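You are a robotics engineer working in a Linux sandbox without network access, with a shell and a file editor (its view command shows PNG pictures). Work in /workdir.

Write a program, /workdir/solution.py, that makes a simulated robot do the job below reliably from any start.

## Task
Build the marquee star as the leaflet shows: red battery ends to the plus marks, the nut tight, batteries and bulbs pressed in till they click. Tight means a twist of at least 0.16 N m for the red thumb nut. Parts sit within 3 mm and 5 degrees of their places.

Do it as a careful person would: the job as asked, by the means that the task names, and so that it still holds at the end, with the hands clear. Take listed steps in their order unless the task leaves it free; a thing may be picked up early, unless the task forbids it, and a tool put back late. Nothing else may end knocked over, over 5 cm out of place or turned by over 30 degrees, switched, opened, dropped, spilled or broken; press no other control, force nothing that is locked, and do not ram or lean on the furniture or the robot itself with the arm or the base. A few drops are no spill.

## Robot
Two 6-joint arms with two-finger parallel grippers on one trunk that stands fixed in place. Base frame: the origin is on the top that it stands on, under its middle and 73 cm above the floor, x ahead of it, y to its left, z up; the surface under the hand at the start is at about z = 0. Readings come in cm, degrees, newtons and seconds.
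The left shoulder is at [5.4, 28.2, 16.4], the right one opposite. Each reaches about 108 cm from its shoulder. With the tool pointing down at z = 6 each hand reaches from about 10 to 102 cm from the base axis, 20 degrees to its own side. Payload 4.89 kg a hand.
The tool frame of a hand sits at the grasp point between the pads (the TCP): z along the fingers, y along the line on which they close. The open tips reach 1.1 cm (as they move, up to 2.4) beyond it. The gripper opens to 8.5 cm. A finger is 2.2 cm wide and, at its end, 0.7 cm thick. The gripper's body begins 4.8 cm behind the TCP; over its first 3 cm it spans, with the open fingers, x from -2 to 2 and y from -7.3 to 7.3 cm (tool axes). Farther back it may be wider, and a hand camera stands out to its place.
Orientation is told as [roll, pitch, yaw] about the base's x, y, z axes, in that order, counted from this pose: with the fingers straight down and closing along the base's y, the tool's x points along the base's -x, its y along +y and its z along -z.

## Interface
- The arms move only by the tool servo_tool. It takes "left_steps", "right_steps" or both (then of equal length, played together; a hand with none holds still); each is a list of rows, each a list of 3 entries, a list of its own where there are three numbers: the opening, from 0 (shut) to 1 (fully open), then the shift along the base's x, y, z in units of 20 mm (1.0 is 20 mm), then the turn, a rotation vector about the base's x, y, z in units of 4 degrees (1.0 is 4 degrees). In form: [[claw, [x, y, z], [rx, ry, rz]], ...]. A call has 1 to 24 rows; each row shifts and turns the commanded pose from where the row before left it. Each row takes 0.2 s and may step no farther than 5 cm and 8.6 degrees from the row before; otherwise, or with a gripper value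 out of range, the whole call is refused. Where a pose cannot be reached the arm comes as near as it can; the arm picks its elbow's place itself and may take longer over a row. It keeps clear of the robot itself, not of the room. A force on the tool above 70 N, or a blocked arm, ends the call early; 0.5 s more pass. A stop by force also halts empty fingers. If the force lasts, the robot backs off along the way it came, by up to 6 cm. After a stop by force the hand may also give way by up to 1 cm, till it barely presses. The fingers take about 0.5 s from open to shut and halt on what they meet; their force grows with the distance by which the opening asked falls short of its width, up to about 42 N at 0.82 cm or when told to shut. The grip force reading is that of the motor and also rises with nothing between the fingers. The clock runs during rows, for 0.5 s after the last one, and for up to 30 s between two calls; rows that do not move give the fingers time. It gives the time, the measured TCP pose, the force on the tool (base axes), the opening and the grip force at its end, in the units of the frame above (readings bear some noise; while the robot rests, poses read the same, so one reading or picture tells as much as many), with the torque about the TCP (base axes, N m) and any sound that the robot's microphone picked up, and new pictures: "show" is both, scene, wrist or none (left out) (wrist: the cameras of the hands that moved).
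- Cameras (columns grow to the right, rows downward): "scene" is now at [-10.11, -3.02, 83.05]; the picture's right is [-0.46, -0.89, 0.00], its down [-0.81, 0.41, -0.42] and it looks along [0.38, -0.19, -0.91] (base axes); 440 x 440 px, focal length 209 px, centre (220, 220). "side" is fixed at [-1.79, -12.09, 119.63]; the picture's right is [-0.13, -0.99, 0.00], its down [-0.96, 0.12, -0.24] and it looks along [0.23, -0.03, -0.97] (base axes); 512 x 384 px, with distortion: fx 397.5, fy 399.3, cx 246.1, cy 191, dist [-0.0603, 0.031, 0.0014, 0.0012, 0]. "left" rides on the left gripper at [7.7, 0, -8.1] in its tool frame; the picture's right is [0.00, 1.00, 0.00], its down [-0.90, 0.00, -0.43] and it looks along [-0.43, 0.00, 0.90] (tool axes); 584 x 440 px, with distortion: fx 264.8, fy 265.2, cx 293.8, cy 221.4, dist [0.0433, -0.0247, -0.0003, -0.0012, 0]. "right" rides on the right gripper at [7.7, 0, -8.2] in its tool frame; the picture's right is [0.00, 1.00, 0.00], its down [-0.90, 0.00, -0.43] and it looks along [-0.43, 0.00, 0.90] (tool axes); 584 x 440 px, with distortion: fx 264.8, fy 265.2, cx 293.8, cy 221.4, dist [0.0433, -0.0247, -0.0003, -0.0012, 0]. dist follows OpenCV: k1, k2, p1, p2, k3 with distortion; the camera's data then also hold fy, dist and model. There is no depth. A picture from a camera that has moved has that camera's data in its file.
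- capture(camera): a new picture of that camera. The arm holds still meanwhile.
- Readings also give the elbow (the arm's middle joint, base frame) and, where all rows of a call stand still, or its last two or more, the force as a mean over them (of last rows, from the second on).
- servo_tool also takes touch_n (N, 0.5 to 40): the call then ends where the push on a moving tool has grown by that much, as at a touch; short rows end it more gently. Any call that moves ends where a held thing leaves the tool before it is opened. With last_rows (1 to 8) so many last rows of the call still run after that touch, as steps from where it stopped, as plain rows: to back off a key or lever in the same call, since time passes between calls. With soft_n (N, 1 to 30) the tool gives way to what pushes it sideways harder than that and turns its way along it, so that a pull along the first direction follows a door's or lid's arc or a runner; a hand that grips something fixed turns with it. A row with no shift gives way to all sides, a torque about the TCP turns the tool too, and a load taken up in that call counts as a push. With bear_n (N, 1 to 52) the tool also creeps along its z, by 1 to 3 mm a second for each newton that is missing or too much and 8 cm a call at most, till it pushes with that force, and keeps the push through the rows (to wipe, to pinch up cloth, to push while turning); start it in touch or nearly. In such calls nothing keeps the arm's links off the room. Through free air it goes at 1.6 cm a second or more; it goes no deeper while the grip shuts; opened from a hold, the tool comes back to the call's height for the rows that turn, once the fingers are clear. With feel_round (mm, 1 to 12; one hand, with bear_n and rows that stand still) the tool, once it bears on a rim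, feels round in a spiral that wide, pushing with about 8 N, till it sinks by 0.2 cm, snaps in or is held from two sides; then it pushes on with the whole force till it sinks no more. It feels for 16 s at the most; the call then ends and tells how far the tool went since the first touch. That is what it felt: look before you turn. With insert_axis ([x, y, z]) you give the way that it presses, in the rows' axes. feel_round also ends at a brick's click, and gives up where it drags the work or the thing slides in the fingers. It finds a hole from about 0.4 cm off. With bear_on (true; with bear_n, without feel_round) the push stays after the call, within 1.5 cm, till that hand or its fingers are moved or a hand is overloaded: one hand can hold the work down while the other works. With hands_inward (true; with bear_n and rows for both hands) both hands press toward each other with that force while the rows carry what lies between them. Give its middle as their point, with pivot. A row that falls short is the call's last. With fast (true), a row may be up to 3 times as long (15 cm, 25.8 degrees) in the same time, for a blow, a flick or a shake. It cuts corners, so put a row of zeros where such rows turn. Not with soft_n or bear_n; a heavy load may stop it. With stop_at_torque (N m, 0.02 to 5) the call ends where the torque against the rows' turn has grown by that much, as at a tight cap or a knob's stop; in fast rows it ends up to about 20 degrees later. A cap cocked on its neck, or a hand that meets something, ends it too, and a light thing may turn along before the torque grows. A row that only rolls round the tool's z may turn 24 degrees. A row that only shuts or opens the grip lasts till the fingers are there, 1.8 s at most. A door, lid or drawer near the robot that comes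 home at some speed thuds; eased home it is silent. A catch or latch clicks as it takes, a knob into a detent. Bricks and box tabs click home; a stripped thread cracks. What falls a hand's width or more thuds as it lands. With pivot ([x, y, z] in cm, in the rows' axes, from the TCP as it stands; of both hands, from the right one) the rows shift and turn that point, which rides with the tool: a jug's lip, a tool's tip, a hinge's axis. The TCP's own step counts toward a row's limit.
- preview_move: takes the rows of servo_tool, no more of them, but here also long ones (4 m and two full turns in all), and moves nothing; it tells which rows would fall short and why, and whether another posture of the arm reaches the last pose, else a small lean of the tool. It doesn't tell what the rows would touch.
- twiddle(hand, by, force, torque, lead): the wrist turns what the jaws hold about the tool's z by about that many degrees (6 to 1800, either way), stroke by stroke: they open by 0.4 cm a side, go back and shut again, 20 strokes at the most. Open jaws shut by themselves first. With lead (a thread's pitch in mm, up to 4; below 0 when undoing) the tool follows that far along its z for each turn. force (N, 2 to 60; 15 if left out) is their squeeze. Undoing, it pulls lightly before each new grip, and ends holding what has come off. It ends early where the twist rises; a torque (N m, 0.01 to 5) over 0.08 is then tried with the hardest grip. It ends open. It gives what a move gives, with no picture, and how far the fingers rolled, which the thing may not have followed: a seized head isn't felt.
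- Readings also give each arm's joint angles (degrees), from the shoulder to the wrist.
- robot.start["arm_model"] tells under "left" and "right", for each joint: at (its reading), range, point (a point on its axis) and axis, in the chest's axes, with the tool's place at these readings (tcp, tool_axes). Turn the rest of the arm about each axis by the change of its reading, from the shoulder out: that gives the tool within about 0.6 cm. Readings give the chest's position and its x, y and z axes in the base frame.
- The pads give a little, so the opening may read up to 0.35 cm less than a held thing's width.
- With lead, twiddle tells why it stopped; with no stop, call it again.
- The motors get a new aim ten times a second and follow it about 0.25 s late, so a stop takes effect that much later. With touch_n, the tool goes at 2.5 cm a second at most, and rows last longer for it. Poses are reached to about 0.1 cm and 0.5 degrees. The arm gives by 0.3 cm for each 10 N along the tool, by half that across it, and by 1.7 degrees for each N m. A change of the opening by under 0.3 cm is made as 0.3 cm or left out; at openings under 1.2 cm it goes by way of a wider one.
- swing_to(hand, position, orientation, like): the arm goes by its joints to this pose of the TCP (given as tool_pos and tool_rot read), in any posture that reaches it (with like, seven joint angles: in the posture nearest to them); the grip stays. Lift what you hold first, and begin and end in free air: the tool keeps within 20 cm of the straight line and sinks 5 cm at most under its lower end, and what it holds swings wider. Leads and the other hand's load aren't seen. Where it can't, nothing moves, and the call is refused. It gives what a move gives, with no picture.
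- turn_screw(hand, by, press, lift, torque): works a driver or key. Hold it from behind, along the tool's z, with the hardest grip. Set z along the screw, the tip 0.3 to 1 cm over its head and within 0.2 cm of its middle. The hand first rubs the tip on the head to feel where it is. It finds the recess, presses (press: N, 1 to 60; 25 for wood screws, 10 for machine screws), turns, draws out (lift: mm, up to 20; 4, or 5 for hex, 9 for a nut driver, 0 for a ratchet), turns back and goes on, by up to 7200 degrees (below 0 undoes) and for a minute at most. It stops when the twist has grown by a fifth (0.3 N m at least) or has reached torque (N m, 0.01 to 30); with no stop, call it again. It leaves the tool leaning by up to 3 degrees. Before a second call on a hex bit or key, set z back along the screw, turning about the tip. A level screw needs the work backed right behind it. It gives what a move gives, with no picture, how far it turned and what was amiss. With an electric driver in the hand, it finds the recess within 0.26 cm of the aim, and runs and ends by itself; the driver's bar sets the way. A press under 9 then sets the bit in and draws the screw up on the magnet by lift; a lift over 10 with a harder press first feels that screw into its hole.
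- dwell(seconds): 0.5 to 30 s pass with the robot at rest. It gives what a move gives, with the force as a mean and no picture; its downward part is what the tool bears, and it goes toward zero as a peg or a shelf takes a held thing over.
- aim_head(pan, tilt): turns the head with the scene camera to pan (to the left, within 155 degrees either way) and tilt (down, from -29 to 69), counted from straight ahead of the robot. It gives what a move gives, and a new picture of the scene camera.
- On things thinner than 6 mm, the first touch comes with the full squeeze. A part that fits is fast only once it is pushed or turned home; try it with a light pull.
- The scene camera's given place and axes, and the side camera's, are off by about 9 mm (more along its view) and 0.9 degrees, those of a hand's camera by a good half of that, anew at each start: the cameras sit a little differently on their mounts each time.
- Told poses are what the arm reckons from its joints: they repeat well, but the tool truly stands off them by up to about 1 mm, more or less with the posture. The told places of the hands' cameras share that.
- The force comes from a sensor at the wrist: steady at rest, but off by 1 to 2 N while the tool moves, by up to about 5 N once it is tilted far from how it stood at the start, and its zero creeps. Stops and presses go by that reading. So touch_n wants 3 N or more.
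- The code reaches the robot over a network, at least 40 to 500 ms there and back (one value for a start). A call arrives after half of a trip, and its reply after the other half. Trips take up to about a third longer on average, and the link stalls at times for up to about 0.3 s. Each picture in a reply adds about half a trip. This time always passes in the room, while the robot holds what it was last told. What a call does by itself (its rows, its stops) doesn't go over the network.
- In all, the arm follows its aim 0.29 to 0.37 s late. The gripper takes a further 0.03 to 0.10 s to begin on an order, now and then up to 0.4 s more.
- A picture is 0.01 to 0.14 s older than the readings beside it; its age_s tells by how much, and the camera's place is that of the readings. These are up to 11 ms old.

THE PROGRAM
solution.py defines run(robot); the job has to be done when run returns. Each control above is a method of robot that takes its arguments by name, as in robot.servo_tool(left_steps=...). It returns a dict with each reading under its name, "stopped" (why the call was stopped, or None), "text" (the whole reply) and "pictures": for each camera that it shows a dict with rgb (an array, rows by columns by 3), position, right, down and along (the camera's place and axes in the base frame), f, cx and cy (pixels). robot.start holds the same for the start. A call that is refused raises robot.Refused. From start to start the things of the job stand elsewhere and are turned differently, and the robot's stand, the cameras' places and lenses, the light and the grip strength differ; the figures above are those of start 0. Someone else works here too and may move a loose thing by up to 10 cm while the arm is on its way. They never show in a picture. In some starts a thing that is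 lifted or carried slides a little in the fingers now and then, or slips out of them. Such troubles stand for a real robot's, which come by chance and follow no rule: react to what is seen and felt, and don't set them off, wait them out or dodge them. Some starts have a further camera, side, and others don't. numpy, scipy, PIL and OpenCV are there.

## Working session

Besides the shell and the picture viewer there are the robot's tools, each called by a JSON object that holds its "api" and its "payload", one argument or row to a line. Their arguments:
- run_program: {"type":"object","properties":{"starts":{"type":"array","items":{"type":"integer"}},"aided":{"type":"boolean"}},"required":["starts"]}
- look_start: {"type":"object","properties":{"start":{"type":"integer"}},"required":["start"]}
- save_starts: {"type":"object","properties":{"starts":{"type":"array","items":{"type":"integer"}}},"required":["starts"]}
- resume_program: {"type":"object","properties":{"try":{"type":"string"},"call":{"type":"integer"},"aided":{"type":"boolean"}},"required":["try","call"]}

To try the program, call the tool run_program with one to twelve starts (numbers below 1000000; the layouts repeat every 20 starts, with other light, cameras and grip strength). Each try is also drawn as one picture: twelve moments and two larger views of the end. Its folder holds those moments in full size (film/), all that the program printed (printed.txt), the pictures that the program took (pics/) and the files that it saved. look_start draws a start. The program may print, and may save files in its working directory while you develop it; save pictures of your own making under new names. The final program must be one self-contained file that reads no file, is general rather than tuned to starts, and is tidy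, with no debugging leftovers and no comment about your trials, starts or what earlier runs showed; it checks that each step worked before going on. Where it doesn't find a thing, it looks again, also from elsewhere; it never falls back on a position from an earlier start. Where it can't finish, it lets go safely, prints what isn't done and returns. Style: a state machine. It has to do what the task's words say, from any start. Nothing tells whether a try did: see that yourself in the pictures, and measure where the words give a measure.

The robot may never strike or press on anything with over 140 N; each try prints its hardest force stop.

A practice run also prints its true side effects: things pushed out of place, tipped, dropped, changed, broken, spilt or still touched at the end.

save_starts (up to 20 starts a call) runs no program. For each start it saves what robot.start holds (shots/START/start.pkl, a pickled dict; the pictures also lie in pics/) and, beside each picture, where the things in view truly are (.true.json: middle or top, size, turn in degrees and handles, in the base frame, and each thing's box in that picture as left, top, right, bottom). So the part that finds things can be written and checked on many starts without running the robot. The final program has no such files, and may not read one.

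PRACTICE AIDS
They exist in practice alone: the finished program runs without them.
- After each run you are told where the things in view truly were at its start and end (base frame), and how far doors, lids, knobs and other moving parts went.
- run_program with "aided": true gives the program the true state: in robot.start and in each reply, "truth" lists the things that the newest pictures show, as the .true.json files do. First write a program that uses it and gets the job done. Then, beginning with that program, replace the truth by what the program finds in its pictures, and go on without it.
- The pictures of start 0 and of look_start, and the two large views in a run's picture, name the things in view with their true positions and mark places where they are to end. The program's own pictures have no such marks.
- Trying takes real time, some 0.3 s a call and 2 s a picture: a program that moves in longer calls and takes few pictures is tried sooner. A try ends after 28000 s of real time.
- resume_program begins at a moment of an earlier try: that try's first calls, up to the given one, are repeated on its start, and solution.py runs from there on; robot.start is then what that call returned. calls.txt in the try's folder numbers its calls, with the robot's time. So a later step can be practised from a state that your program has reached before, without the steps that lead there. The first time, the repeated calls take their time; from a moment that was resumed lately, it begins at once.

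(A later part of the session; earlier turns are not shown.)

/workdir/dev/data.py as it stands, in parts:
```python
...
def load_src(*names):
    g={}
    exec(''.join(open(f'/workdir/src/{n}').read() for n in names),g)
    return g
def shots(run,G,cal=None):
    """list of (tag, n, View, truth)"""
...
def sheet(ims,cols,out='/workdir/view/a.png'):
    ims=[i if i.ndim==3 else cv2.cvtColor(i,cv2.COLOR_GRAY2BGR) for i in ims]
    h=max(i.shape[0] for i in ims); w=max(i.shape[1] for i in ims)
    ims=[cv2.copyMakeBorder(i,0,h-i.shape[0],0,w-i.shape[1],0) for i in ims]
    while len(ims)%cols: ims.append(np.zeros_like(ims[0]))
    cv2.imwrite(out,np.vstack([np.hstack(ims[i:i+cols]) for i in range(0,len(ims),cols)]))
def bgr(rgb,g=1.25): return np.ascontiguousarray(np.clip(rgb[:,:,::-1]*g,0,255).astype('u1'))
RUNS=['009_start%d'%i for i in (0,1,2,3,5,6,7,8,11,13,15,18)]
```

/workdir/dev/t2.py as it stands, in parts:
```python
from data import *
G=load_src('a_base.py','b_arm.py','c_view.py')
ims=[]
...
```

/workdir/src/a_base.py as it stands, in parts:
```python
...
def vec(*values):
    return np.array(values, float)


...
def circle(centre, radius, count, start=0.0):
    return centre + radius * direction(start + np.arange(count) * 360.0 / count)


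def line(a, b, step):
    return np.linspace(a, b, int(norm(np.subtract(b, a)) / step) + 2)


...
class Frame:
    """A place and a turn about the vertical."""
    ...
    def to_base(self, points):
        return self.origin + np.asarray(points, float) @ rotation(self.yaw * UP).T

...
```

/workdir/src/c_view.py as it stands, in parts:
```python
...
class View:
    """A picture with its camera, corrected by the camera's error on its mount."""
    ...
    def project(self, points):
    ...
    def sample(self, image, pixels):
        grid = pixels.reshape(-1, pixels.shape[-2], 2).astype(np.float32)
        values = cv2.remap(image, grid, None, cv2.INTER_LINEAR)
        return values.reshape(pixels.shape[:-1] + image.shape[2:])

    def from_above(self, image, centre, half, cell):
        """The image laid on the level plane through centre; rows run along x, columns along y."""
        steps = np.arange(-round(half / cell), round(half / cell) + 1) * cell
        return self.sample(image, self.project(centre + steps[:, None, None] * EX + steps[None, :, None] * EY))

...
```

View /workdir/view/a.png

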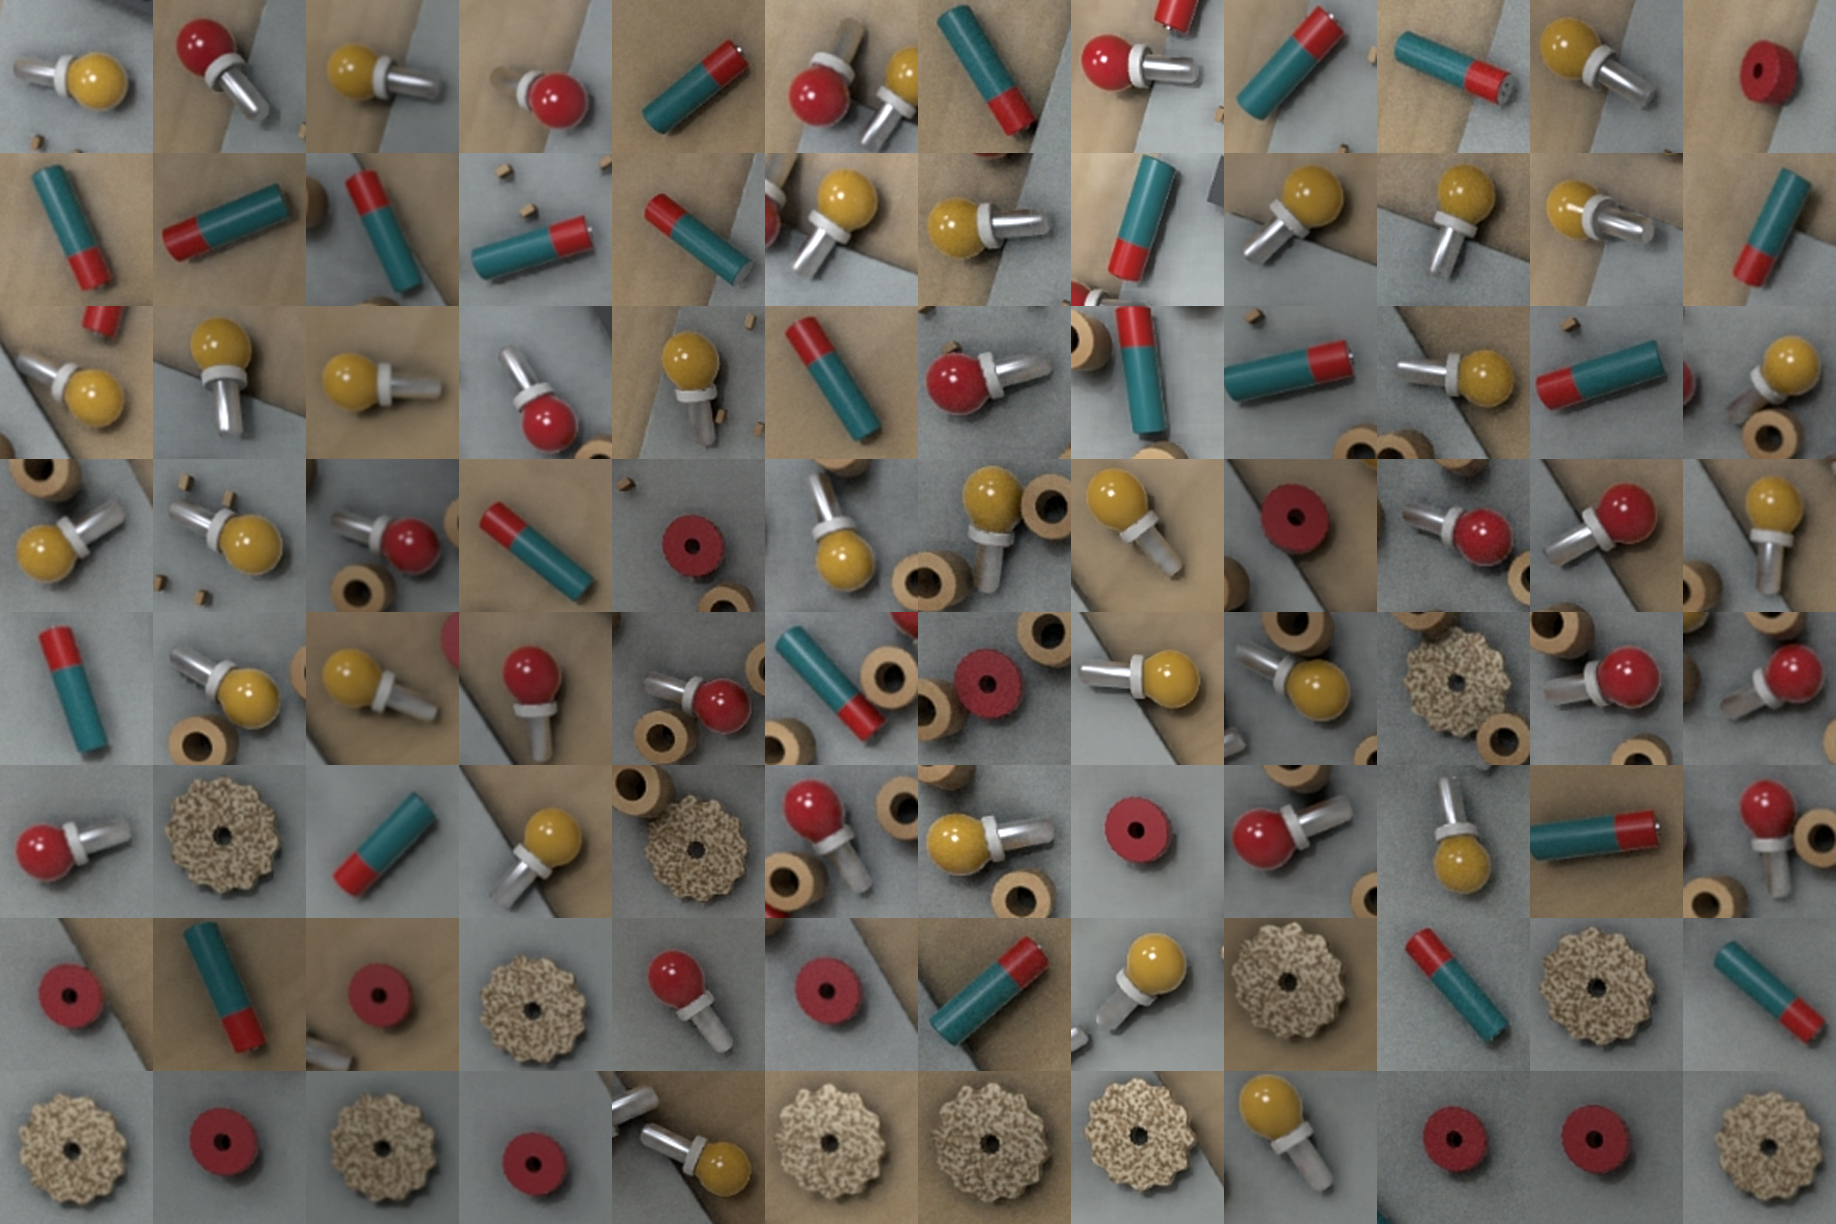

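```bash
cd /workdir/dev; cat > t3.py <<'EOF'
from data import *
G=load_src('a_base.py','b_arm.py','c_view.py'); globals().update(G)
np.set_printoptions(suppress=True,precision=2,linewidth=170)
ims=[]
for run in RUNS:
    V,cal=shots(run,G); tray=Frame(cal['tray'][0],0.0)
    S=[v for v in V if v.tag=='survey']
    v=S[1]
    cups=tray.to_base([(-2.02+i*6.05,17.4+j*5.45,3.17) for i in (0,1) for j in range(5)])
    col={}
    col['cup']=v.sample(v.smooth,v.project(cups[:,None]+circle(np.zeros(3),.82,8))).reshape(-1,3)
    for w in S:
        for t in w.truth:
            u=w.project(np.array(t['centre'])+[0,0,.3])
            if 30<u[0]<550 and 30<u[1]<230 and 'gold' in t['name']:
                P=w.sample(w.smooth,w.project(np.array(t['centre'])+circle(np.zeros(3),1.2,24)[None]))[0]
                col.setdefault('gold',[]).append(P[np.argmin(P[:,2]/P[:,0])])
    col['table']=S[4].sample(S[4].smooth,S[4].project(tray.to_base(circle(vec(5,62,0),3,20))[None]))[0]
    col['board']=v.sample(v.smooth,v.project(tray.to_base(circle(vec(-9,12,.9),1,20))[None]))[0]
    print(run[4:].ljust(8),' '.join(f"{k} r{np.median(np.array(c)[:,0]):.0f} g/r {np.median(np.array(c)[:,1]/np.array(c)[:,0]):.2f} b/r {np.percentile(np.array(c)[:,2]/np.array(c)[:,0],[10,90])}" for k,c in col.items()))
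    # mosaic in tray frame at board height
    if run[9:] in ('0','1','3','7','13','18'):
        acc=0;ws=0
        c=tray.to_base(vec(5,22,.9))
        for w in S:
            im=w.from_above(w.rgb,c,30,.1)
            m=np.zeros(w.rgb.shape[:2],'f4'); yy,xx=np.mgrid[:440,:584]; m=(np.exp(-((xx-292)**2+(yy-158)**2)/3000.)*(yy<250)+1e-30*(yy<250)).astype('f8')
            m=np.exp(w.from_above(np.log(m+1e-300).astype('f4')+700,c,30,.1).astype('f8')-700)
            acc=acc+im*m[...,None]; ws=ws+m[...,None]
        im=bgr(acc/ws)
        for k in range(-25,36,5): cv2.line(im,(0,int((k-5+30)*10)),(12,int((k-5+30)*10)),(0,255,0)); cv2.putText(im,str(k),(14,int((k+25)*10)+4),0,.35,(0,255,0))
        for k in range(-5,52,5): cv2.line(im,(int((k+8)*10),0),(int((k+8)*10),12),(0,255,0)); cv2.putText(im,str(k),(int((k+8)*10)-6,24),0,.35,(0,255,0))
        ims.append(im)
sheet(ims,3)
EOF
python t3.py
```

```text
start0   cup r146 g/r 0.84 b/r [0.61 0.69] gold r143 g/r 0.78 b/r [0.31 0.33] table r125 g/r 0.87 b/r [0.66 0.68] board r137 g/r 1.03 b/r [1.03 1.05]
start1   cup r113 g/r 0.83 b/r [0.58 0.66] gold r99 g/r 0.78 b/r [0.29 0.32] table r104 g/r 0.86 b/r [0.65 0.67] board r113 g/r 1.04 b/r [1.03 1.04]
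start2   cup r106 g/r 0.84 b/r [0.59 0.66] gold r106 g/r 0.77 b/r [0.28 0.3 ] table r106 g/r 0.86 b/r [0.65 0.67] board r93 g/r 1.03 b/r [1.02 1.04]
start3   cup r129 g/r 0.83 b/r [0.61 0.67] gold r105 g/r 0.77 b/r [0.27 0.37] table r121 g/r 0.86 b/r [0.66 0.68] board r106 g/r 1.03 b/r [1.03 1.04]
start5   cup r91 g/r nan b/r [nan nan] gold r109 g/r 0.77 b/r [0.27 0.31] table r119 g/r 0.85 b/r [0.63 0.65] board r103 g/r 1.01 b/r [0.99 1.01]
start6   cup r148 g/r 0.84 b/r [0.61 0.67] gold r144 g/r 0.78 b/r [0.31 0.4 ] table r133 g/r 0.87 b/r [0.66 0.68] board r125 g/r 1.03 b/r [1.03 1.04]
start7   cup r133 g/r 0.83 b/r [0.59 0.66] gold r130 g/r 0.77 b/r [0.27 0.32] table r104 g/r 0.86 b/r [0.64 0.67] board r135 g/r 1.03 b/r [1.02 1.04]
start8   cup r160 g/r 0.84 b/r [0.61 0.68] gold r153 g/r 0.78 b/r [0.3  0.32] table r141 g/r 0.86 b/r [0.66 0.69] board r139 g/r 1.03 b/r [1.02 1.03]
start11  cup r126 g/r 0.83 b/r [0.58 0.66] gold r112 g/r 0.77 b/r [0.29 0.31] table r100 g/r 0.86 b/r [0.64 0.66] board r128 g/r 1.03 b/r [1.02 1.03]
start13  cup r119 g/r 0.83 b/r [0.59 0.67] gold r128 g/r 0.78 b/r [0.29 0.36] table r120 g/r 0.87 b/r [0.64 0.68] board r122 g/r 1.03 b/r [1.02 1.04]
start15  cup r112 g/r 0.83 b/r [0.58 0.66] gold r120 g/r 0.77 b/r [0.28 0.3 ] table r93 g/r 0.86 b/r [0.64 0.66] board r117 g/r 1.03 b/r [1.02 1.03]
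start18  cup r129 g/r 0.84 b/r [0.6  0.67] gold r130 g/r 0.77 b/r [0.3  0.32] table r117 g/r 0.86 b/r [0.65 0.67] board r123 g/r 1.03 b/r [1.02 1.03]/workdir/dev/t3.py:20: RuntimeWarning: invalid value encountered in divide
  print(run[4:].ljust(8),' '.join(f"{k} r{np.median(np.array(c)[:,0]):.0f} g/r {np.median(np.array(c)[:,1]/np.array(c)[:,0]):.2f} b/r {np.percentile(np.array(c)[:,2]/np.array(c)[:,0],[10,90])}" for k,c in col.items()))
```

View /workdir/view/a.png

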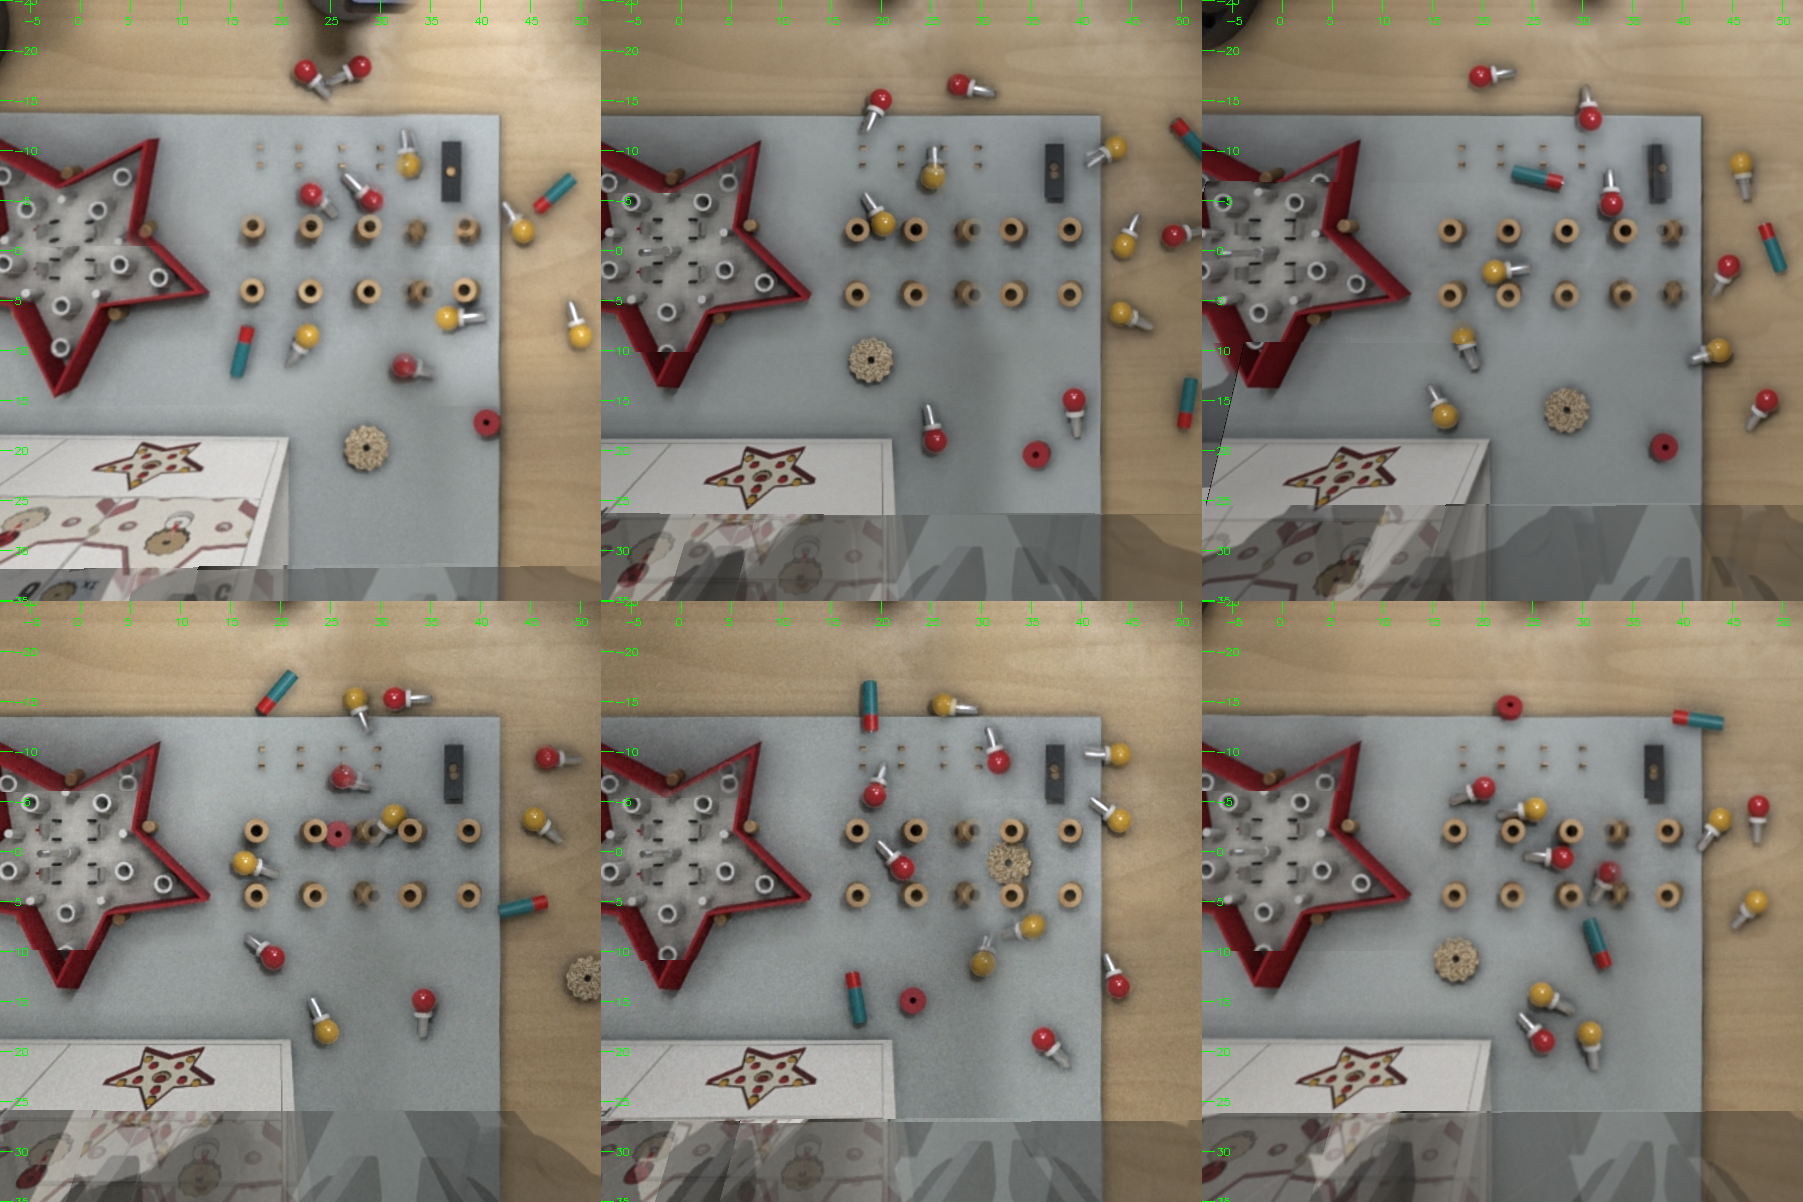

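```bash
cd /workdir/dev; cat > t4.py <<'EOF'
from data import *
G=load_src('a_base.py','b_arm.py','c_view.py'); globals().update(G)
ims=[]
def draw(v,im,P,col,sc):
    for u in v.project(P): cv2.circle(im,tuple(((u+.5)*sc).round().astype(int)),1,col,-1)
for run,tags in (('009_start0',[('survey',2),('survey',3),('find',0),('faceS',0)]),('009_start5',[('survey',2),('calL',0)])):
    V,cal=shots(run,G); tray=Frame(cal['tray'][0],0.0)
    for tag,k in tags:
        v=[v for v in V if v.tag==tag][k]; sc=1.05
        im=cv2.resize(bgr(v.rgb),None,fx=sc,fy=sc)
        a,b=vec(18.8,21,.9),vec(33.5,21,23.5); w=vec(0,-36,0)
        P=np.vstack([line(a,b,1),line(a+w,b+w,1),line(a,a+w,1),line(b,b+w,1),line(vec(-13.55,41.9,.9),vec(40,41.9,.9),1),line(vec(-13.55,41.9,.9),vec(-13.55,-41.9,.9),1),line(vec(-13.55,-41.9,.9),vec(40,-41.9,.9),1),line(vec(40,41.9,.9),vec(40,-41.9,.9),1)])
        draw(v,im,tray.to_base(P),(0,255,0),sc)
        draw(v,im,tray.to_base([(x,y,2.1) for x in(-10.2,-8.4) for y in (18.3,22.2,26,29.9)]),(255,0,255),sc)
        ims.append(im)
sheet(ims,3)
EOF
python t4.py
```

```text
(no output)
```

View /workdir/view/a.png

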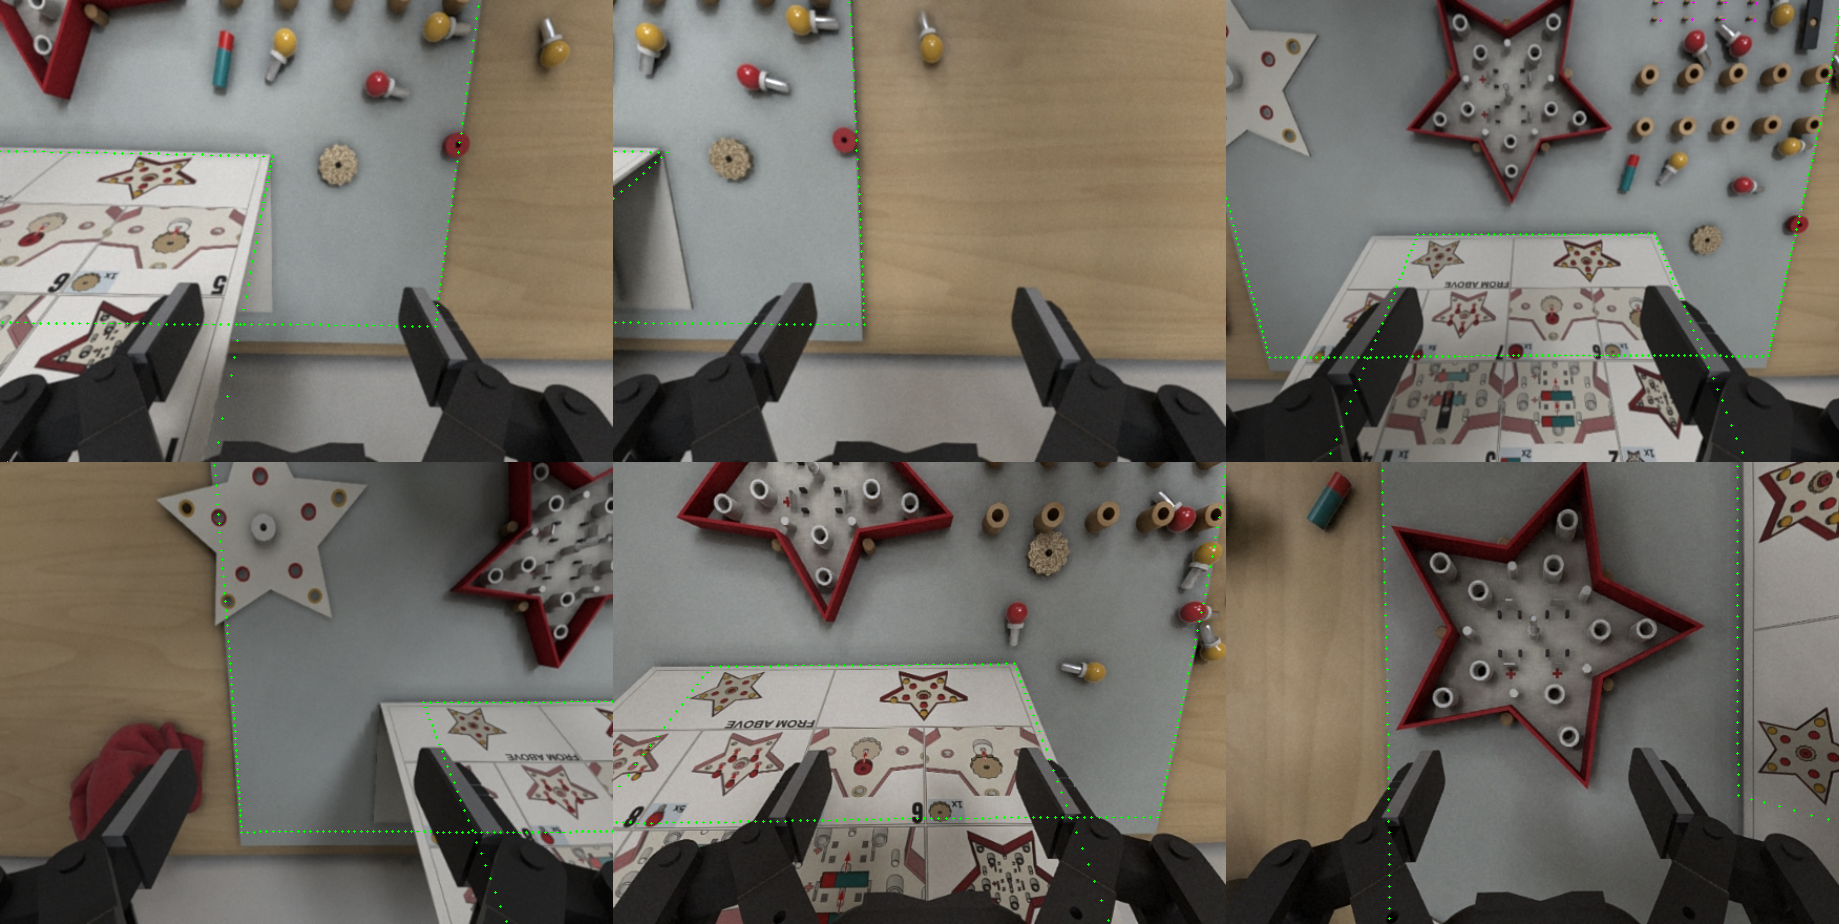

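```bash
cd /workdir/dev; cat > t4.py <<'EOF'
from data import *
G=load_src('a_base.py','b_arm.py','c_view.py'); globals().update(G)
ims=[]
def side(v,tray,y):
    xs=np.arange(12,48,.06); zs=np.arange(38,-1,-.06)
    P=tray.to_base(np.stack(np.broadcast_arrays(xs[None,:],y,zs[:,None]),-1))
    im=bgr(v.sample(v.rgb,v.project(P)))
    for x in range(15,48,5):
        for z in range(0,38,5): cv2.circle(im,(int((x-12)/.06),int((38-z)/.06)),2,(0,255,0),-1)
    return im
V,cal=shots('009_start0',G); tray=Frame(cal['tray'][0],0.0)
ims.append(side([v for v in V if v.tag=='faceS'][0],tray,-21))
ims.append(side([v for v in V if v.tag=='find'][0],tray,21))
st=pickle.load(open('/workdir/shots/0/start.pkl','rb'))
v=View(st['pictures']['scene'],np.zeros(6),np.ones(3),None,0); ims.append(side(v,tray,-21))
v=View(st['pictures']['left'],np.zeros(6),np.ones(3),None,0); ims.append(side(v,tray,21))
V,cal=shots('009_start5',G); tray=Frame(cal['tray'][0],0.0)
ims.append(side([v for v in V if v.tag=='survey'][3],tray,21))
st=pickle.load(open('/workdir/shots/5/start.pkl','rb'))
v=View(st['pictures']['left'],np.zeros(6),np.ones(3),None,0); ims.append(side(v,tray,21))
sheet(ims,3)
EOF
python t4.py
```

```text
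(no output)
```

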